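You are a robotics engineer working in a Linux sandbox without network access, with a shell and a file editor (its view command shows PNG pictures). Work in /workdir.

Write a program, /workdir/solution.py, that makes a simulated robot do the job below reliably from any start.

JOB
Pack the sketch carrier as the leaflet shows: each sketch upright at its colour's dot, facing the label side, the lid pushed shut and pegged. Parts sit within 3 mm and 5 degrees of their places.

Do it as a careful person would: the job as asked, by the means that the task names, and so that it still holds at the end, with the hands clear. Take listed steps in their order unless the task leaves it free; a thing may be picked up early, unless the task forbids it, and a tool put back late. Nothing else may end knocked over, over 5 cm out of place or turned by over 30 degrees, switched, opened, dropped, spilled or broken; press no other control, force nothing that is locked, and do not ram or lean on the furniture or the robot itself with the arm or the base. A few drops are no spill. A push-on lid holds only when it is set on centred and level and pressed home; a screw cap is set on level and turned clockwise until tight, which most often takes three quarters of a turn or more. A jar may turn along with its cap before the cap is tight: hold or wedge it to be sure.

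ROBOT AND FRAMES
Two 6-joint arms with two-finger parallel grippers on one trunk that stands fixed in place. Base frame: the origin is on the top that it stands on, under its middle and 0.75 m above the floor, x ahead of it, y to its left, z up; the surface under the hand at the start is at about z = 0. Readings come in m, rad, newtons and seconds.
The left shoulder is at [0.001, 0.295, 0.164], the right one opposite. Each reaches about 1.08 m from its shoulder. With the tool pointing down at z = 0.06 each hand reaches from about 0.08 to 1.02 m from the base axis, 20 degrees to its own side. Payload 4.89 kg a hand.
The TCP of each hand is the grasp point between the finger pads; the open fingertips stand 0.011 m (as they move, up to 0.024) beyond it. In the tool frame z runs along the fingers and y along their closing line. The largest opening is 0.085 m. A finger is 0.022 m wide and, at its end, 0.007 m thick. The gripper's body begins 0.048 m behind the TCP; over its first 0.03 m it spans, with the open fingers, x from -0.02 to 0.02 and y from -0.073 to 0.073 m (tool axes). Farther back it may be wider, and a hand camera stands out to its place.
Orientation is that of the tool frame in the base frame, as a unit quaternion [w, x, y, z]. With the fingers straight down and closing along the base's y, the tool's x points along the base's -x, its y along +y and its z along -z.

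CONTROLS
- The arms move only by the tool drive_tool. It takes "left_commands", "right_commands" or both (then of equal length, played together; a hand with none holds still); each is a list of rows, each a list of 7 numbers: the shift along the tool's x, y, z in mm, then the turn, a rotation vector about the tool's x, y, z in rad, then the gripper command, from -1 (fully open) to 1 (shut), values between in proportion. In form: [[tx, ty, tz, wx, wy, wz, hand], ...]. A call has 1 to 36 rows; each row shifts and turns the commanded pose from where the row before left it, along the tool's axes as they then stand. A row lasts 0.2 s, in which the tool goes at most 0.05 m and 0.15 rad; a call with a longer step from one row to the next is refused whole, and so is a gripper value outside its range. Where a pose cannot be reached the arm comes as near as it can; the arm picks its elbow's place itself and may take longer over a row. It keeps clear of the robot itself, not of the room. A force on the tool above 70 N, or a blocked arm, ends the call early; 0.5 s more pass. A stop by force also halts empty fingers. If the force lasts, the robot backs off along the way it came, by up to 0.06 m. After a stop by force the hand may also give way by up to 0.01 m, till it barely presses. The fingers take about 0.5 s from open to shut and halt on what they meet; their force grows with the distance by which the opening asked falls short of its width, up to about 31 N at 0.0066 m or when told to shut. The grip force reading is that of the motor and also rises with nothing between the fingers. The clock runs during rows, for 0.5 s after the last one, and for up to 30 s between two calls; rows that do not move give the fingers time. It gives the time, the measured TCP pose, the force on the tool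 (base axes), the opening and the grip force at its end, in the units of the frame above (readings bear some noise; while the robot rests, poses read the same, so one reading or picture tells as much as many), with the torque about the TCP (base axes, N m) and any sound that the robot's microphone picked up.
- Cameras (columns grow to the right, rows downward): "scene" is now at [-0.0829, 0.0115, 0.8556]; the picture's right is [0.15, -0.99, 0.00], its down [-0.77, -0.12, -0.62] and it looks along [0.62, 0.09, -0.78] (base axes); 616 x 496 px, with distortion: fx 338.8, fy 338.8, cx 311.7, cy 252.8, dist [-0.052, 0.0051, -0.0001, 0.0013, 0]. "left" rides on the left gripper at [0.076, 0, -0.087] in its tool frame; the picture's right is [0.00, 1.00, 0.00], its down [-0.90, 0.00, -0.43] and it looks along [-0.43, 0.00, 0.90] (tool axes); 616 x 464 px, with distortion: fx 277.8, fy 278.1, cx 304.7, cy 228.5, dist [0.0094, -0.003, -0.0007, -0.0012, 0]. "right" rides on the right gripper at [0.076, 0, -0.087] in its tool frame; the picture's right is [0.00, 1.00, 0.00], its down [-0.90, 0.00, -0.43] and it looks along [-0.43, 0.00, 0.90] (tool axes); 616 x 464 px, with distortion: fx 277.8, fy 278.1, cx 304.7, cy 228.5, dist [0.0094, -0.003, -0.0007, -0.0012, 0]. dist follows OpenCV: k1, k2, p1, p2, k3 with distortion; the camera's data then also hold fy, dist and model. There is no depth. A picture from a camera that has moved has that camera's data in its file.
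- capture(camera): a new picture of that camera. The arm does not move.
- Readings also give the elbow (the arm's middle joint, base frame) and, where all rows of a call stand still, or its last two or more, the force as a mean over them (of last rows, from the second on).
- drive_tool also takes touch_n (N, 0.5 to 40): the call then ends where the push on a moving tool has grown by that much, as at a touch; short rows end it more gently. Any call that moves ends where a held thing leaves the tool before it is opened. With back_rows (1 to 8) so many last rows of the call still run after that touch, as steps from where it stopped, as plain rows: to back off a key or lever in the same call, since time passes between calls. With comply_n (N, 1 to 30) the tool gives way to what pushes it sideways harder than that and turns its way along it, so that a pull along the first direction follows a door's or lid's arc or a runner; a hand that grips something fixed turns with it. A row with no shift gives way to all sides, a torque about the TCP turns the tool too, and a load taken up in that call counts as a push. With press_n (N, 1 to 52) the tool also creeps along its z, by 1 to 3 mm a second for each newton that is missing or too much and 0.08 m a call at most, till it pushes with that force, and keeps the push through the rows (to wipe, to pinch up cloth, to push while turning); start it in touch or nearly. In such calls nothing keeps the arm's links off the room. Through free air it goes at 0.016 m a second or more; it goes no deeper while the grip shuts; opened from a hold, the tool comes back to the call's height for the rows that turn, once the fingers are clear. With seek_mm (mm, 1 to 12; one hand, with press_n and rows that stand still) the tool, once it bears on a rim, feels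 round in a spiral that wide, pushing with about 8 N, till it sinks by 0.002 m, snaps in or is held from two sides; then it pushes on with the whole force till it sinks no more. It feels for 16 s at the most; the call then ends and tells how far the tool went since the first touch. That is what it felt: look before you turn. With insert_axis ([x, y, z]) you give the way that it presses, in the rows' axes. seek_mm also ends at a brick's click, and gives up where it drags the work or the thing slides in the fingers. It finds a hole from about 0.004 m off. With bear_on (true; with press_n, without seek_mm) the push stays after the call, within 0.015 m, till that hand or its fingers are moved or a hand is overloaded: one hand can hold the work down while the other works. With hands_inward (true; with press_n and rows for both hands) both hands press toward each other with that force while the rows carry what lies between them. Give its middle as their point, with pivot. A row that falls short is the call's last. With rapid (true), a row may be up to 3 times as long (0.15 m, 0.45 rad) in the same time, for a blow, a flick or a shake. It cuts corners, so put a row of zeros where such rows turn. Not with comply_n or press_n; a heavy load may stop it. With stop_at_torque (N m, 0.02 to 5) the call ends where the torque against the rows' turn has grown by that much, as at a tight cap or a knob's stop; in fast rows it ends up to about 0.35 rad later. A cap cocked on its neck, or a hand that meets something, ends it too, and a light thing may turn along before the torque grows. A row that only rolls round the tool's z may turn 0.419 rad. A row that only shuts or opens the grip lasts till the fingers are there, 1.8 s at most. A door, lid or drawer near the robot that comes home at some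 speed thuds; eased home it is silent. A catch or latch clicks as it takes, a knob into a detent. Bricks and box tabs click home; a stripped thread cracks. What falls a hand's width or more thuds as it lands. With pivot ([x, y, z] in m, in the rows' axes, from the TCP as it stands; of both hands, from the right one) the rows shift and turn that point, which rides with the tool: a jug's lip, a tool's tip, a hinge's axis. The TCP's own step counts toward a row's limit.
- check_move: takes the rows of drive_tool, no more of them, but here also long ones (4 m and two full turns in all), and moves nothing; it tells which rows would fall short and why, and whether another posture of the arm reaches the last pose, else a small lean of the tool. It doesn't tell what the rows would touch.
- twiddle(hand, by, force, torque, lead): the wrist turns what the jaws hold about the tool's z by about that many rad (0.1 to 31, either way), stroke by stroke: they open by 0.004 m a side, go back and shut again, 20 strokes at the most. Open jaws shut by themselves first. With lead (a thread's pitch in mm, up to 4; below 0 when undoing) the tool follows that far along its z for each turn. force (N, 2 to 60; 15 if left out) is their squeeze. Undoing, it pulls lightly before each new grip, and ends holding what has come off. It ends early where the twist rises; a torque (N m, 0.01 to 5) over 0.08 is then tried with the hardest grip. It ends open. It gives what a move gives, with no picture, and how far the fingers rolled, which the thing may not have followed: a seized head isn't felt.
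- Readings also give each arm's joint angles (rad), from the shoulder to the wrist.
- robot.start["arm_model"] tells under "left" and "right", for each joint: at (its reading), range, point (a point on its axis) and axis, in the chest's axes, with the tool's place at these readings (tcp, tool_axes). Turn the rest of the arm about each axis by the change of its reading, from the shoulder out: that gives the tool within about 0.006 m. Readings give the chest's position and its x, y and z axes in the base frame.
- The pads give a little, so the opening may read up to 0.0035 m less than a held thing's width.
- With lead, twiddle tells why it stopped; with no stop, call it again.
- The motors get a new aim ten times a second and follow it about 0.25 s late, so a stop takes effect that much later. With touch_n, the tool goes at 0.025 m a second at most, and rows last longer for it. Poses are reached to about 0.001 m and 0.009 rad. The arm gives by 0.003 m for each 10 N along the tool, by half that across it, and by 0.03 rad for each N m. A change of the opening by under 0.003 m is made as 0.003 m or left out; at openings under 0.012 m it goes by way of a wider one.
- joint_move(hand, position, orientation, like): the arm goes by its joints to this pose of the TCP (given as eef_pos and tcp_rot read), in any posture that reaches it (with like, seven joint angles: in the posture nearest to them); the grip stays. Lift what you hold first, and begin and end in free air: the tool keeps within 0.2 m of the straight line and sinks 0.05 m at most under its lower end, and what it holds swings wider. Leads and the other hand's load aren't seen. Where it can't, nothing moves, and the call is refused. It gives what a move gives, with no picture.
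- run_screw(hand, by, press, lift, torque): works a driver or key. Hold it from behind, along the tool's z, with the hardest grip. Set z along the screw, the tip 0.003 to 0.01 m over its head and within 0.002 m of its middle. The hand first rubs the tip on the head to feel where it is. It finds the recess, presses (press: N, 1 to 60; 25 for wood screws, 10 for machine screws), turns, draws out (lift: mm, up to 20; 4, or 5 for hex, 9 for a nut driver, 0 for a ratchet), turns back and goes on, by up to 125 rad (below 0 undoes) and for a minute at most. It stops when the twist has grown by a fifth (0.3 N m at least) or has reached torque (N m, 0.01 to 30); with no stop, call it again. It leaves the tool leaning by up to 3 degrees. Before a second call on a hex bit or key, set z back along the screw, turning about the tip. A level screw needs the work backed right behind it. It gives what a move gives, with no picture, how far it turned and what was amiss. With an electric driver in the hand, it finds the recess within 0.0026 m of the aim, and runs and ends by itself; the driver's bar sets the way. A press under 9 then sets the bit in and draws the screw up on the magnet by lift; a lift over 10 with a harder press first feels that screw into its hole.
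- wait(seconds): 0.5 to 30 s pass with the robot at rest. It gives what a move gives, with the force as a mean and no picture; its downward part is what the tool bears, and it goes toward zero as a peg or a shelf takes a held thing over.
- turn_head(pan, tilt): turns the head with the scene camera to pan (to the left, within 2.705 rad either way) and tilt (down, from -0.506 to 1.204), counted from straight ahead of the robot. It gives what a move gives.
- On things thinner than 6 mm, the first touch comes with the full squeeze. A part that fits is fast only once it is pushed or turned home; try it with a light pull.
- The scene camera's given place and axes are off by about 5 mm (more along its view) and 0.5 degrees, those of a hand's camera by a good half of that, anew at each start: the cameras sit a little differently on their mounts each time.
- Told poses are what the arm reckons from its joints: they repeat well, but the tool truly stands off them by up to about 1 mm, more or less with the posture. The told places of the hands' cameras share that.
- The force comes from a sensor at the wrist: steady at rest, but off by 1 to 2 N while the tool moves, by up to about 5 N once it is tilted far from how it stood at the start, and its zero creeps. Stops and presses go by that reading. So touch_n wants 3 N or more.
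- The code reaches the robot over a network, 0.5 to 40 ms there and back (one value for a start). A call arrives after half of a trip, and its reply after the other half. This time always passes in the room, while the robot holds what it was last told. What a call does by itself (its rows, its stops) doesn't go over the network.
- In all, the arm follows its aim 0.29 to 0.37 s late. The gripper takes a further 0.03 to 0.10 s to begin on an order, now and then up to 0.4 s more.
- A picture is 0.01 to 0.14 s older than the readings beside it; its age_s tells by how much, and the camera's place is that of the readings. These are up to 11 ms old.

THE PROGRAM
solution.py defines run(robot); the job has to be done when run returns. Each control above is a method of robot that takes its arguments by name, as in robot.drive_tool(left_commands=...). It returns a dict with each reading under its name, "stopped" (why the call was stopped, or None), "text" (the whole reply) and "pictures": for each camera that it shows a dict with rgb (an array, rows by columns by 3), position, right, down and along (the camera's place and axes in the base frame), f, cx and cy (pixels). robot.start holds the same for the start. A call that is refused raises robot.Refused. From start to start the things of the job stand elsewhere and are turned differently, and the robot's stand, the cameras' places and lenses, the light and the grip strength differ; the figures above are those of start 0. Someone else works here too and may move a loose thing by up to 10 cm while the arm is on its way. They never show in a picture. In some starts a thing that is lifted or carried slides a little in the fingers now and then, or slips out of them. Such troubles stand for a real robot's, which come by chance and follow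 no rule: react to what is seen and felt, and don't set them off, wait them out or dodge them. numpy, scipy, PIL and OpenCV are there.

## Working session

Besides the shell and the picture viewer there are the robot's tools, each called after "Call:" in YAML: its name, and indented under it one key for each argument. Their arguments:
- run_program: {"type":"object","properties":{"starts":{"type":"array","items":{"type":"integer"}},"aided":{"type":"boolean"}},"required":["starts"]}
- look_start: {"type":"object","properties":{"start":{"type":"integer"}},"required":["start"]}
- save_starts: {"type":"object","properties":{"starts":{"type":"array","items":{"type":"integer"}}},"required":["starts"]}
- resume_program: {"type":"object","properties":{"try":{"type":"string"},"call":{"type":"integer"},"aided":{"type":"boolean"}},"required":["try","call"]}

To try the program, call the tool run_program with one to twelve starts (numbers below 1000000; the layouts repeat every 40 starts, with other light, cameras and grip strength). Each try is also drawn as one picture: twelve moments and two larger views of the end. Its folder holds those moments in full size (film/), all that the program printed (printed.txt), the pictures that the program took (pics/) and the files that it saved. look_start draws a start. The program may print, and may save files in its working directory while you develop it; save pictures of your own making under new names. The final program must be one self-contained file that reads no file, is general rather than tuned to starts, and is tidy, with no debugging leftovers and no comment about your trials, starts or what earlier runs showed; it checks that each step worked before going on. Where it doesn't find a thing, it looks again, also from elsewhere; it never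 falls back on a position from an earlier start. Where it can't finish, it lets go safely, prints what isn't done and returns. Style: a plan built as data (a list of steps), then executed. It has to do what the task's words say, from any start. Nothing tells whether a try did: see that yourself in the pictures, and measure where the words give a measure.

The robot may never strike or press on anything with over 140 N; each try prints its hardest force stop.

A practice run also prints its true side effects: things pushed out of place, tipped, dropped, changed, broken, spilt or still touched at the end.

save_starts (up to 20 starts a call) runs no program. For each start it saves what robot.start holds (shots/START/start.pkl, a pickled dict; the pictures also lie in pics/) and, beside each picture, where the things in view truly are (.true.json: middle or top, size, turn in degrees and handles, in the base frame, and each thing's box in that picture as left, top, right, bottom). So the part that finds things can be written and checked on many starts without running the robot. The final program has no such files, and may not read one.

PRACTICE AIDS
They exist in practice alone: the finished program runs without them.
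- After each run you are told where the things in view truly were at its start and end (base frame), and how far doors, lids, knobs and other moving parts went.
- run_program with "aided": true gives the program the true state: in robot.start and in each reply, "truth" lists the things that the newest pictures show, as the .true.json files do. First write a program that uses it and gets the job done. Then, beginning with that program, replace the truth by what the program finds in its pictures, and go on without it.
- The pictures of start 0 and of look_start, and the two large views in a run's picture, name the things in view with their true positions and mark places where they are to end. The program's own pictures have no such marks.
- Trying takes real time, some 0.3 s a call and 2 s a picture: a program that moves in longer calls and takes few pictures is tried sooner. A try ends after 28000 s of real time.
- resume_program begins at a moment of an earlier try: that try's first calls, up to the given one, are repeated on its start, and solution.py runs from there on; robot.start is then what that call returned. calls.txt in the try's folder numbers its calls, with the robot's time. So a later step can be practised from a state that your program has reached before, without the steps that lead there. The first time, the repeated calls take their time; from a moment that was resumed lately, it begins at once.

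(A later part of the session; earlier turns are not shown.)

View /workdir/runs/014_start0/film.png

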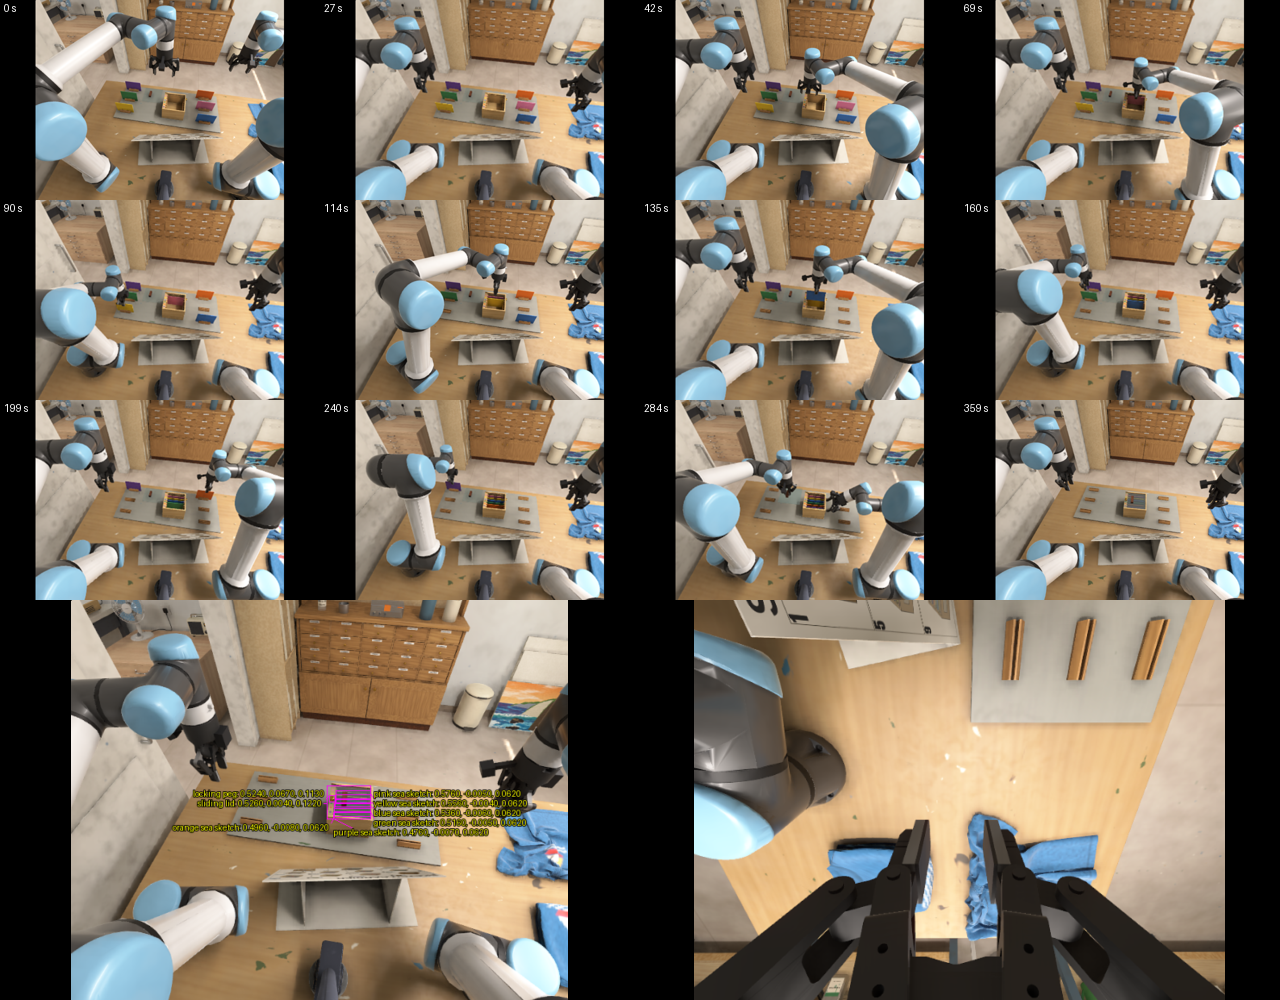

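```bash
cd /workdir; sed -n '/===== slide/,$p' runs/014_start0/log.txt | cut -c1-200; sed -n '/===== peg/,$p' runs/014_start5/log.txt | cut -c1-200 | head -60
```

```text
===== slide the lid shut
      find_lid [638.7 204.4  35. ] y2.1 t0.0,0.0
 268.6 l shut_lid/bring_lid/locate_lid [638.7 204.4 160. ] e[ 0.1 -0.9  0.3] r[-0.1 -0.  -0.1] F[1.  0.4 0.6] gap40.8  
   PIC 38 left bring_lid/locate_lid/look TRUTH 
      find_lid [638. 206.  35.] y0.3 t0.0,0.0
 270.1 l shut_lid/bring_lid/take [638. 206.  65.] e[ 0.6 -0.1  0.1] r[ 0.  -0.1 -0. ] F[0.4 1.3 0.8] gap40.8  
 272.0 l shut_lid/bring_lid/take [638. 206.  40.] e[-0.4 -0.3 -0.6] r[ 0.  -0.1 -0. ] F[0.1 0.4 0.6] gap40.8  
 273.9 l shut_lid/bring_lid/take [638. 206.  40.] e[-0.3 -0.3 -0.5] r[-0.1 -0.1 -0.2] F[-0.4  1.5  2.2] gap17.9  
 276.2 l shut_lid/bring_lid/lift [638. 206. 240.] e[-0.  -0.3 -0.3] r[-0.   0.2 -0. ] F[-0.1  1.  -1.5] gap17.9  
 278.2 l carry_out/shut_lid/bring_lid [518.5 193.  174.5] e[-0.4 -0.4  0.4] r[-0.1  0.1 -0.4] F[ 0.7  0.1 -0.3] gap17.9  
 282.1 r shut_lid/bring_lid/brace_carrier [ 528.2 -108.3   85. ] e[-0.4  1.1  0.1] r[0.2 0.  0.4] F[-1.6  1.4 -0.8] gap85.3  
 284.2 r shut_lid/bring_lid/brace_carrier [527.6 -88.3  85. ] e[-0.3  0.4 -0.4] r[0.  0.  0.4] F[-2.1 -0.2  0.1] gap85.3  
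 285.6 l shut_lid/bring_lid/watch_carrier [518.5 193.  174.5] e[ 0.4  0.7 -0.1] r[-0.   0.1  0.1] F[ 0.2  0.  -0.2] gap17.9  
   PIC 39 left bring_lid/watch_carrier/look TRUTH lid [520. 174. 157.] y92.0 t0
      fit_carrier 6 [526.4   5.5   0. ] y2.4 t0.0,0.0
 286.8 l shut_lid/bring_lid/enter_groove [519.9 164.4 153.5] e[ 0.1  0.3 -0. ] r[-0.   0.1  0.2] F[ 1.4  1.9 -1.2] gap17.9  
 290.0 l shut_lid/bring_lid/enter_groove [519.9 164.4 133.5] e[0.7 0.2 5.5] r[0.  0.  0.2] F[0.5 1.3 0.3] gap17.9 TOUCH 
 291.1 l shut_lid/bring_lid/enter_groove [519.9 164.4 139. ] e[-0.2  0.1 -0.2] r[-0.1 -0.   0.2] F[0.5 1.  0. ] gap17.9  
 293.6 l shut_lid/bring_lid/enter_groove [521.  137.9 139. ] e[-0.7  0.4 -0.2] r[-0.1 -0.   0.2] F[1.2 1.8 0.3] gap17.9  
 298.6 l carry_out/shut_lid [525.2  36.  139. ] e[-0.5 -0.3 -0.4] r[0.1 0.  0.1] F[ 1.6  1.2 -0.1] gap17.9  
 301.4 l carry_out/shut_lid [526.  16. 139.] e[-1.   6.4 -0.1] r[0.1 0.  0.2] F[ 0.4  1.6 -0.4] gap17.9 TOUCH 
 303.1 l carry_out/shut_lid/release [525.   22.4 138.9] e[0.1 0.1 0.1] r[0. 0. 0.] F[0.7 1.7 0.6] gap40.3  
 304.4 l carry_out/shut_lid/release [525.   22.4 168.9] e[ 0.2  0.2 -0.4] r[0. 0. 0.] F[0.2 1.2 0.3] gap40.3  
 305.8 r carry_out/shut_lid/unbrace_carrier [ 531.5 -118.4   95. ] e[ 0.2 -1.3 -0.1] r[0.1 0.1 0.5] F[-1.8  1.3 -0.6] gap85.3  
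 309.5 r shut_lid/unbrace_carrier/park [ 360. -340.  380.] e[ 0.6 -1.3  0.8] r[ 0.1 -0.1  0.2] F[-0.2  1.2 -0.7] gap85.3  
 311.4 l shut_lid/lid_in_groove/watch_carrier [524.8  45.5 230. ] e[-0.2  0.6  0.4] r[-0.2  0.1 -0.2] F[0.6 0.9 0.2] gap40.3  
   PIC 40 left lid_in_groove/watch_carrier/look TRUTH pink [576.  -5.  62.] y92.0 t0; yellow [556.  -4.  62.] y92.0 t0; blue [536.  -6.  62.] y92.0 t0; green [516.  -5.  62.] y92.0 t0; orange [496.  -
      fit_carrier 6 [526.1   0.6   0. ] y2.6 t0.0,0.0
      find_lid_in_groove [  0.3  23.  134.5] y-0.4 t0.0,0.0
===== peg the lid
 315.9 l peg_lid/use/park [360. 340. 380.] e[ 1.6  0.4 -0.7] r[ 0.  -0.2 -0.3] F[-0.5  0.7  0.7] gap40.3  
 323.5 r peg_lid/locate_peg/peg_views [ 656.3 -155.6  222.8] e[-0.6  0.4 -0.4] r[-0.2  0.   0.1] F[-0.6  0.6 -0.2] gap30.4  
   PIC 41 right locate_peg/peg_views/look TRUTH 
      find_peg [620.2 -79.7  35. ] y0.0 t0.0,0.0
 326.9 r carry_out/peg_lid/locate_peg [622.9 -82.1 152.1] e[-0.4 -0.5  0.1] r[-0.3 -0.2  0.4] F[-0.2  1.1 -0.5] gap30.4  
   PIC 42 right peg_lid/locate_peg/look TRUTH 
      find_peg [619.7 -80.   35. ] y0.0 t0.0,0.0
 329.3 r carry_out/peg_lid/locate_peg [ 648.3 -106.   162.7] e[-0.3  0.3 -0.3] r[-0.1  0.1  0.2] F[-0.7  0.7 -0.1] gap30.4  
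   PIC 43 right peg_lid/locate_peg/look TRUTH 
      find_peg [619.6 -79.9  35. ] y0.0 t0.0,0.0
      crossing [620.4 -80.6  36.8]
 331.1 r carry_out/peg_lid [623.1 -83.1 154. ] e[-0.9  0.3  0.3] r[0.1 0.  0.2] F[ 0.6  1.  -0.6] gap30.4  
 332.2 r carry_out/peg_lid/take [623.1 -83.1  79. ] e[0.  0.4 0.3] r[ 0.  -0.1  0.2] F[ 0.2  0.4 -0.5] gap30.4  
 334.1 r carry_out/peg_lid/take [623.1 -83.1  54. ] e[ 0.1  0.2 -0.7] r[ 0.  -0.1  0.2] F[ 0.3 -0.2  0. ] gap30.4  
 335.9 r carry_out/peg_lid/take [623.1 -83.1  54. ] e[ 0.2  0.2 -0.8] r[ 0.  -0.1  0.2] F[-0.2  0.  -0.2] gap15.6  
 338.2 r carry_out/peg_lid/lift [623.1 -83.1 240. ] e[ 0.2 -0.2 -0.6] r[ 0.  -0.1  0.2] F[-0.3  0.1 -1.7] gap15.6  
 341.3 r peg_lid/insert_peg/watch_carrier [524.6  32.4 193.1] e[ 0.4 -0.2 -0.5] r[0.  0.2 0.2] F[-0.9  0.4 -0.3] gap15.6  
   PIC 44 right insert_peg/watch_carrier/look TRUTH peg [524.  36. 166.] y-29.0 t0
      fit_carrier 6 [526.5   1.1   0. ] y2.4 t0.0,0.0
 342.9 r carry_out/peg_lid/insert_peg [523.9  62.9 166.1] e[-0.   0.4 -0.3] r[-0.1  0.2 -0.1] F[-0.1  0.3 -0.4] gap15.6  
 346.6 r carry_out/peg_lid/insert_peg [523.9  62.9 135.1] e[ 0.4 -0.1  5.7] r[-0.1  0.1 -0.1] F[-0.2  1.  -0.6] gap15.6 TOUCH 
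 348.3 r peg_lid/insert_peg/release [524.3  62.8 140.8] e[0. 0. 0.] r[0. 0. 0.] F[-0.7  1.3 -1.1] gap29.6  
 349.6 r peg_lid/insert_peg/release [524.3  62.8 170.8] e[-0.5 -0.1 -0.1] r[0. 0. 0.] F[-0.7  1.  -0.8] gap29.6  
 351.7 r peg_lid/peg_is_home/watch_carrier [525.   36.1 210. ] e[-0.1 -0.3 -0.1] r[ 0.2 -0.1 -0.1] F[-0.5  0.7  0.2] gap29.6  
   PIC 45 right peg_is_home/watch_carrier/look TRUTH peg [524.  67. 113.] y-30.0 t0
      fit_carrier 6 [526.3   0.9   0. ] y2.4 t0.0,0.0
      find_peg [522.9  67.9 121. ] y0.0 t0.0,0.0
===== take the hands away
 358.6 r clear_hands/clear/park [ 360. -340.  380.] e[-0.3  0.1 -1.5] r[ 0.1 -0.2 -0. ] F[-0.2  0.6 -0.7] gap29.6  
===== peg the lid
 311.2 l peg_lid/use/park [360. 340. 380.] e[-0.3 -0.4 -0. ] r[0.1 0.1 0.2] F[-0.3 -0.1  0.3] gap39.9  
 318.8 r peg_lid/locate_peg/peg_views [ 648.8 -155.4  222.6] e[ 0.1 -0.3 -0.6] r[-0.5  0.2 -0.2] F[-0.4  0.2  0.5] gap30.0  
   PIC 41 right locate_peg/peg_views/look TRUTH 
      find_peg [ 627.  -118.8   35. ] y0.0 t0.0,0.0
 321.2 r carry_out/peg_lid/locate_peg [ 627.  -122.5  152.1] e[-0.  -0.4 -0.2] r[-0.1  0.1  0. ] F[ 0.   0.2 -0.3] gap30.0  
   PIC 42 right peg_lid/locate_peg/look TRUTH 
      find_peg [ 626.9 -118.5   35. ] y0.0 t0.0,0.0
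 323.6 r carry_out/peg_lid/locate_peg [ 627.4 -157.5  162.5] e[ 0.6  0.1 -0.7] r[ 0.1  0.  -0.2] F[-0.4  0.   0.3] gap30.0  
   PIC 43 right peg_lid/locate_peg/look TRUTH 
      find_peg [ 627.  -118.3   35. ] y0.0 t0.0,0.0
      crossing [ 627.  -119.9   37.7]
 325.3 r carry_out/peg_lid [ 627.1 -123.5  154.8] e[-0.4  0.1  0.2] r[-0.2 -0.  -0. ] F[0.2 0.3 0.3] gap30.0  
 326.4 r carry_out/peg_lid/take [ 627.1 -123.5   79.8] e[ 0.1 -0.6 -0.3] r[-0.2  0.1  0. ] F[-0.2 -0.3  0.1] gap30.0  
 328.1 r carry_out/peg_lid/take [ 627.1 -123.5   54.8] e[ 0.2  0.1 -0.1] r[-0.2  0.  -0.2] F[-0.4 -0.3  0.2] gap30.0  
 329.8 r carry_out/peg_lid/take [ 627.1 -123.5   54.8] e[0.2 0.1 0.1] r[-0.2  0.  -0.2] F[-0.3 -0.2  0.6] gap16.0  
 332.1 r carry_out/peg_lid/lift [ 627.1 -123.5  240. ] e[-0.5 -0.4 -0.9] r[-0.2  0.  -0.2] F[-0.1  0.3 -1. ] gap16.0  
 334.7 r peg_lid/insert_peg/watch_carrier [518.6  32.9 193.1] e[0.  0.2 0.4] r[-0.2  0.  -0.2] F[-0.2 -0.3 -0.3] gap16.0  
   PIC 44 right insert_peg/watch_carrier/look TRUTH peg [518.  39. 165.] y137.0 t0
      fit_carrier 6 [520.1   0.6   0. ] y0.8 t0.0,0.0
 336.3 r carry_out/peg_lid/insert_peg [519.2  62.5 166.1] e[ 0.3 -0.3 -0.5] r[ 0.3 -0.   0. ] F[-0.3  0.  -0.4] gap16.0  
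 338.6 r carry_out/peg_lid/insert_peg [519.2  62.5 135.1] e[ 0.1 -0.3 18.8] r[0.2 0.1 0. ] F[-0.3  0.   0.8] gap16.0 TOUCH 
 339.6 r carry_out/peg_lid/insert_peg [519.2  62.5 166.1] e[ 0.3 -0.4 -0. ] r[-0.2 -0.   0. ] F[-0.2  0.3 -1. ] gap16.0  
 340.7 r carry_out/peg_lid/insert_peg [520.7  62.5 166.1] e[ 0.4  0.1 -0.2] r[-0.2 -0.   0. ] F[ 0.   0.2 -0.9] gap16.0  
 343.1 r carry_out/peg_lid/insert_peg [520.7  62.5 135.1] e[-0.  -0.3 18.4] r[-0.2 -0.   0. ] F[-0.8 -0.6  0.7] gap16.0 TOUCH 
 344.1 r carry_out/peg_lid/insert_peg [520.7  62.5 166.1] e[-0.2  0.8  0.1] r[0.2 0.1 0. ] F[-0.3  0.5 -1.1] gap16.0  
 345.2 r carry_out/peg_lid/insert_peg [520.   63.8 166.1] e[ 0.4  0.6 -0.3] r[0.2 0.1 0. ] F[-0.4  0.1 -0.9] gap16.0  
 347.1 r carry_out/peg_lid/insert_peg [520.   63.8 135.1] e[-0.4  0.7 22.8] r[0.2 0.1 0. ] F[ 0.3 -0.3  0.9] gap16.0 TOUCH 
 348.0 r carry_out/peg_lid/insert_peg [520.   63.8 166.1] e[ 0.6 -0.2 -0. ] r[0.2 0.1 0. ] F[-0.2 -0.3 -1.1] gap16.0  
 349.1 r carry_out/peg_lid/insert_peg [518.5  63.8 166.1] e[ 0.4 -0.4 -0.2] r[0.2 0.1 0. ] F[ 0.  0. -1.] gap16.0  
 351.3 r carry_out/peg_lid/insert_peg [518.5  63.8 135.1] e[ 0.6 -0.3 18.8] r[0.2 0.1 0. ] F[ 0.2 -0.4  0.6] gap16.0 TOUCH 
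 352.4 r carry_out/peg_lid/insert_peg [518.5  63.8 166.1] e[-0.6  0.8  0.1] r[-0.2 -0.5  0.1] F[ 0.1 -0.4 -1.2] gap16.0  
 353.5 r carry_out/peg_lid/insert_peg [517.7  62.5 166.1] e[ 0.2 -0.1 -0.1] r[-0.2 -0.5  0.1] F[-0.1  0.2 -0.7] gap16.0  
 355.7 r carry_out/peg_lid/insert_peg [517.7  62.5 135.1] e[ 0.3 -0.1 18.6] r[-0.2 -0.5  0.1] F[-0.3  0.   0.2] gap16.0 TOUCH 
 356.8 r carry_out/peg_lid/insert_peg [517.7  62.5 166.1] e[-0.3 -0.2  0.1] r[ 0.1  0.3 -0. ] F[-0.2  0.  -1.1] gap16.0  
 357.9 r carry_out/peg_lid/insert_peg [518.5  61.2 166.1] e[ 0.1  0.3 -0.3] r[ 0.1  0.3 -0. ] F[-0.2  0.  -0.7] gap16.0  
 360.4 r carry_out/peg_lid/insert_peg [518.5  61.2 135.1] e[ 0.2 -0.2 17.6] r[ 0.1  0.3 -0. ] F[ 0.5 -0.6  0.4] gap16.0 TOUCH 
 361.4 r carry_out/peg_lid/insert_peg [518.5  61.2 166.1] e[-0.9 -0.1  0.3] r[ 0.1 -0.2  0. ] F[ 0.   0.3 -1.5] gap16.0  
 362.5 r carry_out/peg_lid/insert_peg [520.   61.2 166.1] e[-0.2 -0.1  0.2] r[ 0.1 -0.2  0. ] F[-0.3 -0.2 -0.9] gap16.0  
 364.9 r carry_out/peg_lid/insert_peg [520.   61.2 135.1] e[-0.   0.2 17.8] r[ 0.1 -0.2  0. ] F[-0.1 -0.4  0.5] gap16.0 TOUCH 
 366.0 r carry_out/peg_lid/insert_peg [520.   61.2 166.1] e[-0.  -0.   0.5] r[-0.3  0.2 -0. ] F[ 0.   0.2 -1.5] gap16.0  
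 367.1 r carry_out/peg_lid/insert_peg [522.2  62.5 166.1] e[-0.7 -0.   0.2] r[-0.1  0.2  0.1] F[-0.1  0.  -0.8] gap16.0  
 368.9 r carry_out/peg_lid/insert_peg [522.2  62.5 135.1] e[-0.7  0.1 22.7] r[-0.1  0.2  0.1] F[-0.2 -0.3  0.8] gap16.0 TOUCH 
 369.8 r carry_out/peg_lid/insert_peg [522.2  62.5 166.1] e[0.1 0.1 0.3] r[-0.2 -0.3 -0.1] F[-0.1 -0.1 -1.4] gap16.0  
 370.9 r carry_out/peg_lid/insert_peg [521.8  64.  166.1] e[ 0.3  0.6 -0. ] r[-0.2 -0.3 -0.1] F[-0.3 -0.1 -0.6] gap16.0  
 372.7 r carry_out/peg_lid/insert_peg [521.8  64.  135.1] e[ 0.1  0.4 22.6] r[-0.2 -0.3 -0.1] F[-0.3  0.3  1.1] gap16.0 TOUCH 
 373.6 r carry_out/peg_lid/insert_peg [521.8  64.  166.1] e[ 0.4 -0.3  0.1] r[ 0.3  0.2 -0.1] F[-0.1 -0.1 -1.2] gap16.0  
 374.7 r carry_out/peg_lid/insert_peg [520.7  65.1 166.1] e[ 0.4 -0.5 -0.1] r[ 0.2  0.2 -0. ] F[ 0.1 -0.1 -1. ] gap16.0  
 376.6 r carry_out/peg_lid/insert_peg [520.7  65.1 135.1] e[ 0.4 -0.8 22.5] r[ 0.2  0.2 -0. ] F[-0.3 -0.3  0.8] gap16.0 TOUCH 
 377.5 r carry_out/peg_lid/insert_peg [520.7  65.1 166.1] e[-0.3  0.2 -0.2] r[ 0.2  0.2 -0. ] F[-0.1  0.1 -1.3] gap16.0  
 378.6 r carry_out/peg_lid/insert_peg [519.2  65.5 166.1] e[-0.3  1.1 -0.4] r[ 0.2  0.2 -0. ] F[ 0.2 -0.3 -0.7] gap16.0  
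 380.4 r carry_out/peg_lid/insert_peg [519.2  65.5 135.1] e[-0.4  1.2 22.7] r[ 0.3  0.3 -0.1] F[0.  0.3 0.5] gap16.0 TOUCH 
 381.3 r carry_out/peg_lid/insert_peg [519.2  65.5 166.1] e[-0.1 -0.3 -0.1] r[-0.2 -0.3  0.1] F[-0.3  0.1 -1.2] gap16.0  
 382.3 r carry_out/peg_lid/insert_peg [517.7  65.1 166.1] e[ 0.2 -0.1 -0.3] r[-0.2 -0.3 -0.1] F[-0.1  0.2 -1.3] gap16.0  
 384.3 r carry_out/peg_lid/insert_peg [517.7  65.1 135.1] e[ 0.1 -0.3 21.9] r[-0.2 -0.3 -0.1] F[ 0.  -0.1 -1.2] gap16.0 TOUCH 
 385.2 r carry_out/peg_lid/insert_peg [517.7  65.1 166.1] e[ 0.3 -0.4  0.7] r[-0.2  0.1  0.4] F[-0.1  0.2 -1.1] gap16.0  
 386.3 r carry_out/peg_lid/insert_peg [516.6  64.  166.1] e[ 0.3 -0.3  0.5] r[-0.2  0.1  0.4] F[ 0.2  0.  -0.8] gap16.0  
 388.6 r carry_out/peg_lid/insert_peg [516.6  64.  135.1] e[ 1.  -0.5 18.9] r[-0.2  0.1  0.5] F[0.6 0.1 0.4] gap16.0 TOUCH 
 389.7 r carry_out/peg_lid/insert_peg [516.6  64.  166.1] e[-0.4  0.4 -0.1] r[-0.2  0.1 -0. ] F[-0.1 -0.1 -0.9] gap16.0  
 390.8 r carry_out/peg_lid/insert_peg [516.2  62.5 166.1] e[-1.   0.  -0.4] r[-0.2  0.1 -0. ] F[-0.1  0.  -0.7] gap16.0  
```

```bash
cd /workdir; for s in 3 5 8; do sed -n '/===== slide/,/===== peg/p' runs/014_start$s/log.txt | grep -v "take\|locate_lid\|park" | cut -c1-170| sed 's/TRUTH pink.*purple/TRUTH .. purple/' ; grep -h "lid_in_groove/watch_carrier/look" runs/014_start$s/log.txt | grep -o "lid \[.*"; done; sed -n '/===== peg/,$p' runs/014_start5/log.txt | grep -v "carry_out/peg_lid/insert_peg" | cut -c1-220 | tail -n +20
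```

```text
===== slide the lid shut
      find_lid [636.2 204.5  35. ] y1.2 t0.0,0.0
      find_lid [638.5 204.8  35. ] y0.5 t0.0,0.0
 262.6 l shut_lid/bring_lid/lift [638.5 204.8 240. ] e[ 0.2  0.6 -0.4] r[ 0.3 -0.3  0.2] F[-0.1  0.4 -1.8] gap18.0  
 264.4 l carry_out/shut_lid/bring_lid [515.5 191.9 174.5] e[-0.4  0.2 -0.3] r[ 0.2 -0.1 -0.1] F[-0.5  0.1 -0.8] gap18.0  
 268.2 r shut_lid/bring_lid/brace_carrier [ 525.  -109.5   85. ] e[-1.3  1.2 -0.5] r[0.1 0.  0.3] F[-2.4 -1.7  0.6] gap84.7  
 270.2 r shut_lid/bring_lid/brace_carrier [524.3 -89.5  85. ] e[-0.1  0.6 -0.1] r[-0.1  0.   0.2] F[-3.  -1.6 -0.8] gap84.7  
 271.4 l shut_lid/bring_lid/watch_carrier [515.5 191.9 174.5] e[-0.4  0.2 -0.3] r[ 0.2 -0.1 -0.1] F[-0.4  0.2 -1.1] gap18.0  
   PIC 39 left bring_lid/watch_carrier/look TRUTH lid [515. 172. 157.] y91.0 t0
      fit_carrier 6 [522.7   4.3   0. ] y1.9 t0.0,0.0
 272.5 l shut_lid/bring_lid/enter_groove [517.3 163.2 153.5] e[-0.5 -0.5 -0.1] r[-0.2 -0.  -0.2] F[-0.2  0.5 -0.8] gap18.0  
 275.9 l shut_lid/bring_lid/enter_groove [517.3 163.2 133.5] e[ 0.5 -0.2  4.5] r[-0.2 -0.3 -0.2] F[-0.3  0.6 -0.5] gap18.0 TOUCH 
 276.9 l shut_lid/bring_lid/enter_groove [517.3 163.2 138. ] e[-0.5  0.5  0.6] r[0.  0.  0.1] F[-0.2 -0.6  1.1] gap18.0  
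 279.3 l shut_lid/bring_lid/enter_groove [518.2 136.8 138. ] e[-0.1  0.9  0.4] r[0.2 0.1 0.3] F[-0.1  0.9 -0.4] gap18.0  
 284.1 l carry_out/shut_lid [521.6  34.8 138. ] e[-0.3 -0.   0.6] r[0.3 0.3 0.1] F[-1.1  1.3  2.7] gap18.0  
 286.4 l carry_out/shut_lid [522.3  14.8 138. ] e[-0.4  8.   0.6] r[0.5 0.2 0.1] F[-0.5 -0.4  0.3] gap18.0 TOUCH 
 288.1 l carry_out/shut_lid/release [521.9  22.8 138.6] e[-0.3  0.3 -1.2] r[-0.1 -0.   0.1] F[-0.2  0.2 -0.1] gap40.3  
 289.2 l carry_out/shut_lid/release [521.9  22.8 168.6] e[ 0.   1.1 -0.9] r[-0.1 -0.   0.1] F[-0.1 -0.3 -1.1] gap40.3  
 290.4 r carry_out/shut_lid/unbrace_carrier [ 526.8 -119.6   95. ] e[ 0.4 -1.1  0.3] r[ 0. -0.  0.] F[-2.6 -1.   0.2] gap84.7  
 295.9 l shut_lid/lid_in_groove/watch_carrier [521.3  44.3 230. ] e[ 0.1  1.1 -0.9] r[-0.2 -0.   0.3] F[-0.8  0.1  0.1] gap40.3  
   PIC 40 left lid_in_groove/watch_carrier/look TRUTH pink [571.  -4.  62.] y92.0 t0; yellow [551.  -5.  62.] y92.0 t0; blue [531.  -6.  62.] y92.0 t0; green [511.  -6.  
      fit_carrier 6 [522.1  -0.5   0. ] y2.3 t0.0,0.0
      find_lid_in_groove [ -0.1  23.1 134.5] y-0.9 t0.0,0.0
===== peg the lid
lid [522.   4. 122.] y92.0 t0; carrier [522.   0.  65.] y92.0 t0
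===== slide the lid shut
      find_lid [636.  207.5  35. ] y2.6 t0.0,0.0
      find_lid [636.9 206.4  35. ] y0.2 t0.0,0.0
 272.4 l shut_lid/bring_lid/lift [636.9 206.4 240. ] e[-0.1  0.3 -0.1] r[ 0.2 -0.2  0.1] F[-0.1  0.3 -1.4] gap18.1  
 274.3 l carry_out/shut_lid/bring_lid [515.6 192.7 174.5] e[ 0.1  0.  -0. ] r[ 0.2 -0.1 -0.2] F[-0.1  0.4 -0.5] gap18.1  
 278.2 r shut_lid/bring_lid/brace_carrier [ 520.7 -108.8   85. ] e[ 0.1 -0.5 -0.7] r[-0.1  0.2 -0.1] F[ 0.  -0.1 -1. ] gap85.3  
 280.2 r shut_lid/bring_lid/brace_carrier [520.4 -88.8  85. ] e[ 0.3 -0.4 -0.1] r[-0.2  0.2 -0.1] F[ 0.1  0.  -1.6] gap85.3  
 281.5 l shut_lid/bring_lid/watch_carrier [515.6 192.7 174.5] e[ 0.2  0.2 -0.3] r[ 0.2 -0.1 -0.2] F[ 0.   0.1 -0.2] gap18.1  
   PIC 39 left bring_lid/watch_carrier/look TRUTH lid [517. 173. 157.] y91.0 t0
      fit_carrier 6 [519.    5.6   0. ] y1.2 t0.0,0.0
 282.7 l shut_lid/bring_lid/enter_groove [515.8 164.5 153.5] e[-0.3  0.1 -0.4] r[-0.2 -0.1  0.1] F[ 0.2  0.2 -0.9] gap18.1  
 286.0 l shut_lid/bring_lid/enter_groove [515.8 164.5 133.5] e[ 0.5 -0.1  4.7] r[-0.3 -0.1  0.1] F[-0.1  0.9  0.2] gap18.1 TOUCH 
 287.1 l shut_lid/bring_lid/enter_groove [515.8 164.5 138.2] e[-0.5 -0.   0.3] r[-0.2 -0.   0.2] F[0.7 0.2 1.7] gap18.1  
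 289.6 l shut_lid/bring_lid/enter_groove [516.3 138.  138.2] e[-0.   0.5  0.2] r[ 0.1  0.  -0.1] F[-1.6  1.4  3.5] gap18.1  
 294.5 l carry_out/shut_lid [518.4  36.1 138.2] e[-0.5 -0.7  0.6] r[ 0.5  0.  -0.3] F[0.1 1.6 2.1] gap18.1  
 297.0 l carry_out/shut_lid [518.8  16.1 138.2] e[-0.   6.8  0.5] r[ 0.3  0.  -0.3] F[-0.5  0.4  1. ] gap18.1 TOUCH 
 298.7 l carry_out/shut_lid/release [518.8  22.9 138.7] e[-0.3  0.3 -1.2] r[0. 0. 0.] F[-0.5  0.9  0.1] gap39.9  
 299.9 l carry_out/shut_lid/release [518.8  22.9 168.7] e[-0.8  0.8 -1.8] r[0. 0. 0.] F[-0.4  0.2  0.1] gap39.9  
 301.2 r carry_out/shut_lid/unbrace_carrier [ 521.6 -118.4   95. ] e[ 0.4 -1.2 -0.4] r[-0.   0.1  0. ] F[-0.2  0.4 -1.6] gap85.3  
 306.8 l shut_lid/lid_in_groove/watch_carrier [518.2  45.6 230. ] e[-0.   0.3 -0.6] r[-0.   0.1  0.2] F[-0.6  0.6  0.9] gap39.9  
   PIC 40 left lid_in_groove/watch_carrier/look TRUTH pink [570.  -5.  62.] y91.0 t0; yellow [550.  -6.  62.] y91.0 t0; blue [531.  -7.  62.] y91.0 t0; green [510.  -7.  
      fit_carrier 6 [519.1   1.    0. ] y0.9 t0.0,0.0
      find_lid_in_groove [ -0.3  22.8 134.5] y-0.9 t0.0,0.0
===== peg the lid
lid [520.   4. 122.] y91.0 t0; carrier [520.   0.  65.] y91.0 t0
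===== slide the lid shut
      find_lid [586.7  99.4  35. ] y1.7 t0.0,0.0
      find_lid [588.8 105.   35. ] y-0.4 t0.0,0.0
 269.7 l shut_lid/bring_lid/lift [588.8 105.  240. ] e[ 0.3  0.4 -0. ] r[-0.  0.  0.] F[ 0.5 -0.7 -0.8] gap18.0  
 271.6 l carry_out/shut_lid/bring_lid [471.9  91.3 174.5] e[-0.6  0.8  0.2] r[-0.   0.2 -0.3] F[ 0.9  0.3 -0.6] gap18.0  
 275.5 r shut_lid/bring_lid/brace_carrier [ 473.9 -210.2   85. ] e[-1.  1. -0.] r[0.2 0.2 0.5] F[-0.9 -0.1 -3.1] gap85.2  
 277.6 r shut_lid/bring_lid/brace_carrier [ 473.8 -190.2   85. ] e[-0.3  0.2 -0.2] r[0.1 0.2 0. ] F[-0.9 -0.3 -3.2] gap85.2  
 278.9 l shut_lid/bring_lid/watch_carrier [471.9  91.3 174.5] e[ 0.6 -0.3  0.1] r[-0.   0.2 -0.3] F[ 0.4 -0.1 -0.6] gap18.0  
   PIC 39 left bring_lid/watch_carrier/look TRUTH lid [472.  71. 157.] y90.0 t0; leaflet [205. -70. 133.] y93.0 t0
      fit_carrier 6 [471.9 -95.9   0. ] y0.5 t0.0,0.0
 280.0 l shut_lid/bring_lid/enter_groove [470.4  63.1 153.5] e[ 0.5  0.1 -0. ] r[-0.   0.2 -0.4] F[ 0.4  0.  -0.6] gap18.0  
 283.2 l shut_lid/bring_lid/enter_groove [470.4  63.1 133.5] e[0.7 0.1 5.7] r[-0.   0.1  0. ] F[ 0.5  0.1 -0.3] gap18.0 TOUCH 
 284.3 l shut_lid/bring_lid/enter_groove [470.4  63.1 139.2] e[-0.2 -0.  -0.4] r[-0.1  0.1  0.1] F[ 1.   0.  -0.2] gap18.0  
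 286.8 l shut_lid/bring_lid/enter_groove [470.7  36.6 139.2] e[-0.8  0.4 -0.2] r[-0.1 -0.   0.1] F[1.4 0.3 0.1] gap18.0  
 291.7 l carry_out/shut_lid [471.6 -65.4 139.2] e[-0.6 -0.5  0. ] r[0.1 0.  0.3] F[1.8 0.4 0.2] gap18.0  
 294.1 l carry_out/shut_lid [471.8 -85.4 139.2] e[-0.1  6.6  0.1] r[ 0.1  0.1 -0.1] F[ 0.7 -1.2  0. ] gap18.0 TOUCH 
 295.8 l carry_out/shut_lid/release [471.7 -78.8 139.3] e[-0.1  0.1  0. ] r[-0.1 -0.   0. ] F[ 0.6 -0.8  0.1] gap40.1  
 297.1 l carry_out/shut_lid/release [471.7 -78.8 169.3] e[-0.5  0.4  0. ] r[-0.1 -0.1 -0. ] F[ 0.5 -0.4 -0.2] gap40.3  
 298.4 r carry_out/shut_lid/unbrace_carrier [ 473.1 -219.9   95. ] e[ 0.1 -1.9 -0.1] r[ 0.1  0.2 -0.1] F[-1.3 -0.5 -3.3] gap85.2  
 303.9 l shut_lid/lid_in_groove/watch_carrier [471.5 -55.9 230. ] e[-0.5  0.4 -0.2] r[ 0.1  0.1 -0.1] F[ 0.2 -0.7 -0.1] gap40.1  
   PIC 40 left lid_in_groove/watch_carrier/look TRUTH pink [ 521. -108.   62.] y90.0 t0; yellow [ 501. -108.   62.] y90.0 t0; blue [ 481. -108.   62.] y90.0 t0; green [ 4
      fit_carrier 6 [ 471.7 -102.3    0. ] y-0.0 t-0.0,0.0
      find_lid_in_groove [ -0.5  23.3 134.5] y-0.2 t0.0,0.0
===== peg the lid
lid [471. -98. 122.] y90.0 t0; carrier [ 471. -102.   65.] y90.0 t0; leaflet [206. -71. 133.] y93.0 t0
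      fit_carrier 6 [520.1   0.6   0. ] y0.8 t0.0,0.0
 415.6 r carry_out/clear_hands/clear [ 627.1 -123.5   89.8] e[ 0.8 -0.1 -0.6] r[ 0.3 -0.1 -0.1] F[ 0.2  0.3 -0.4] gap16.0  
 419.1 r carry_out/clear_hands/clear [ 627.1 -123.5   52.8] e[1.1 0.3 2. ] r[ 0.3 -0.1 -0.1] F[-0.3  0.   0.9] gap16.0 TOUCH 
 420.8 r clear_hands/clear/release [ 628.2 -123.2   54.8] e[ 0.   0.  -0.1] r[0. 0. 0.] F[-0.3  0.2 -0.2] gap26.5  
 422.2 r clear_hands/clear/release [ 628.2 -123.2   94.8] e[-0.6 -0.3  0.2] r[0. 0. 0.] F[-0.2  0.1 -1. ] gap26.5  
 429.5 r clear_hands/clear/park [ 360. -340.  380.] e[0.2 0.5 0.3] r[-0.2 -0.   0.2] F[ 0.   0.3 -0.1] gap26.5  
 436.6 r peg_lid/peg_is_home/watch_carrier [519.6  35.6 210. ] e[-0.5  0.1 -0.9] r[-0.2 -0.1  0.2] F[-0.4  0.2  0.6] gap26.5  
   PIC 45 right peg_is_home/watch_carrier/look TRUTH pink [569.  -5.  62.] y91.0 t0; yellow [549.  -6.  62.] y91.0 t0; blue [530.  -6.  62.] y91.0 t0; lid [519.   6. 122.] y91.0 t0; peg [ 628. -117.   27.] y138.0 t0
      fit_carrier 4 [520.1   0.5  -0. ] y0.9 t0.0,0.0
      find_peg None
 439.4 r peg_lid/locate_peg/peg_views [ 649.9 -156.   222.6] e[0.3 0.3 0.2] r[-0.2  0.  -0.2] F[0.  0.2 0.6] gap30.4  
   PIC 46 right locate_peg/peg_views/look TRUTH 
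      find_peg [ 628.  -117.9   35. ] y0.0 t0.0,0.0
 441.9 r carry_out/peg_lid/locate_peg [ 628.  -121.5  152.1] e[-0.3 -0.1 -0.2] r[-0.1 -0.1  0.1] F[-0.5 -0.1  0.5] gap30.4  
   PIC 47 right peg_lid/locate_peg/look TRUTH 
      find_peg [ 627.7 -118.3   35. ] y0.0 t0.0,0.0
 444.1 r carry_out/peg_lid/locate_peg [ 628.2 -157.2  162.5] e[ 0.4 -0.7 -0.3] r[-0.1 -0.   0. ] F[-0.1 -0.1  0.2] gap30.4  
   PIC 48 right peg_lid/locate_peg/look TRUTH 
      find_peg [ 627.9 -118.1   35. ] y0.0 t0.0,0.0
      crossing [ 627.8 -119.1   36.7]
 445.9 r carry_out/peg_lid [ 627.9 -122.7  153.8] e[-0.2  0.3  0.7] r[-0.1 -0.   0. ] F[-0.4  0.2  0.1] gap30.4  
 447.0 r carry_out/peg_lid/take [ 627.9 -122.7   78.8] e[ 0.  -0.2 -0.5] r[-0.2  0.1  0. ] F[-0.2  0.1  0.2] gap30.4  
 448.7 r carry_out/peg_lid/take [ 627.9 -122.7   53.8] e[ 0.  -0.1  0.1] r[-0.2  0.1  0. ] F[ 0.2 -0.2  0.1] gap30.4  
 450.4 r carry_out/peg_lid/take [ 627.9 -122.7   53.8] e[ 0.  -0.1  0.1] r[-0.2  0.1  0. ] F[ 0.2 -0.2  0.3] gap16.0  
 452.6 r carry_out/peg_lid/lift [ 627.9 -122.7  240. ] e[-0.7 -0.2  0.7] r[-0.2  0.1  0. ] F[-0.3 -0.3 -1. ] gap16.0  
 455.3 r peg_lid/insert_peg/watch_carrier [519.6  32.4 193.1] e[-0.4 -0.5  0.8] r[-0.1 -0.   0. ] F[-0.1  0.1 -0.3] gap16.0  
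   PIC 49 right insert_peg/watch_carrier/look TRUTH peg [519.  37. 167.] y138.0 t0
      fit_carrier 6 [520.2   0.8   0. ] y0.9 t0.0,0.0
 540.2 r carry_out/clear_hands/clear [ 627.9 -122.7   88.8] e[ 0.2 -0.4  0.9] r[-0.3  0.1 -0.1] F[ 0.1 -0.1 -0.8] gap16.0  
 543.8 r carry_out/clear_hands/clear [ 627.9 -122.7   51.8] e[-0.1 -0.4  2.2] r[-0.3  0.2 -0. ] F[-0.6  0.1  0.5] gap16.0 TOUCH 
 545.5 r clear_hands/clear/release [ 627.8 -123.1   54. ] e[0. 0. 0.] r[0. 0. 0.] F[-0.5  0.  -0.1] gap26.5  
 547.2 r clear_hands/clear/release [ 627.8 -123.1   94. ] e[-0.4  0.2 -0.5] r[0. 0. 0.] F[-0.3  0.2 -0.8] gap26.5  
 554.5 r clear_hands/clear/park [ 360. -340.  380.] e[-0.7 -0.7 -2.4] r[ 0.2 -0.4  0.2] F[0.3 0.3 0. ] gap26.5  
 561.6 r peg_lid/peg_is_home/watch_carrier [519.6  35.8 210. ] e[-0.3  0.3  0.6] r[ 0.2  0.1 -0.2] F[-0.6  0.   0.6] gap26.5  
   PIC 50 right peg_is_home/watch_carrier/look TRUTH orange [489.  -7.  62.] y91.0 t0; purple [469.  -7.  62.] y91.0 t0; lid [520.   4. 122.] y91.0 t0; peg [ 627. -118.   27.] y138.0 t0
      fit_carrier 5 [520.2   0.5  -0. ] y1.0 t0.0,0.0
      find_peg None
 564.3 r peg_lid/locate_peg/peg_views [ 649.9 -156.   222.6] e[ 0.2 -0.3  0.1] r[-0.1  0.1  0.2] F[-0.3  0.   0.3] gap30.4  
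   PIC 51 right locate_peg/peg_views/look TRUTH 
      find_peg [ 627.5 -118.6   35. ] y0.0 t0.0,0.0
 566.8 r carry_out/peg_lid/locate_peg [ 627.6 -122.3  152.1] e[ 0.1 -0.   0.2] r[ 0.3 -0.3  0.1] F[-0.1  0.   0.1] gap30.4  
   PIC 52 right peg_lid/locate_peg/look TRUTH 
      find_peg [ 627.1 -118.2   35. ] y0.0 t0.0,0.0
 569.1 r carry_out/peg_lid/locate_peg [ 627.6 -157.2  162.5] e[-0.3  0.4  0.2] r[ 0.1  0.  -0.1] F[-0.1  0.   0.3] gap30.4  
   PIC 53 right peg_lid/locate_peg/look TRUTH 
      find_peg [ 627.4 -118.1   35. ] y0.0 t0.0,0.0
      crossing [ 627.3 -119.7   37.9]
 570.9 r carry_out/peg_lid [ 627.4 -123.3  155. ] e[ 0.3  0.2 -0. ] r[ 0.1 -0.  -0.1] F[-0.2  0.3  0. ] gap30.4  
 572.0 r carry_out/peg_lid/take [ 627.4 -123.3   80. ] e[-0.3  0.2 -0.3] r[ 0.1 -0.  -0.1] F[-0.2 -0.3 -0.1] gap30.4  
 573.6 r carry_out/peg_lid/take [ 627.4 -123.3   55. ] e[ 0.2 -0.4 -0.6] r[ 0.1 -0.  -0.1] F[ 0.1  0.1 -0.1] gap30.4  
 575.3 r carry_out/peg_lid/take [ 627.4 -123.3   55. ] e[ 0.2 -0.4 -0.6] r[ 0.2 -0.1 -0.1] F[ 0.1  0.3 -0.1] gap16.0  
 577.6 r carry_out/peg_lid/lift [ 627.4 -123.3  240. ] e[-0.5 -0.5 -0.6] r[ 0.1 -0.  -0.1] F[-0.2  0.1 -1. ] gap16.0  
 580.3 r peg_lid/insert_peg/watch_carrier [519.6  32.3 193.1] e[ 0.2 -0.1 -0.7] r[ 0.   0.1 -0.1] F[ 0.   0.3 -0.2] gap16.0  
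   PIC 54 right insert_peg/watch_carrier/look TRUTH peg [520.  38. 164.] y138.0 t0
      fit_carrier 6 [520.1   0.7   0. ] y0.8 t0.0,0.0
 650.0 r peg_lid/insert_peg/release [518.3  60.2 141.2] e[ 0.   0.  -0.1] r[0. 0. 0.] F[0.  0.  0.4] gap30.4  
 651.3 r peg_lid/insert_peg/release [518.3  60.2 171.2] e[-0.3 -0.2 -0.5] r[0. 0. 0.] F[ 0.2  0.  -0.9] gap30.4  
 653.3 r peg_lid/peg_is_home/watch_carrier [519.6  35.7 210. ] e[-0.6 -0.3  0.5] r[0.  0.  0.2] F[0.2 0.2 0.8] gap30.4  
   PIC 55 right peg_is_home/watch_carrier/look TRUTH yellow [549.  -5.  62.] y91.0 t0; lid [519.   5. 122.] y91.0 t0; peg [518.  66. 113.] y138.0 t0
      fit_carrier 3 [520.3   0.5  -0. ] y0.9 t0.0,0.0
      find_peg [517.8  67.1 121. ] y0.0 t0.0,0.0
===== take the hands away
 660.2 r clear_hands/clear/park [ 360. -340.  380.] e[ 0.3  0.1 -0.6] r[ 0.1 -0.2  0.1] F[-0.2  0.2 -0.4] gap30.4  
```

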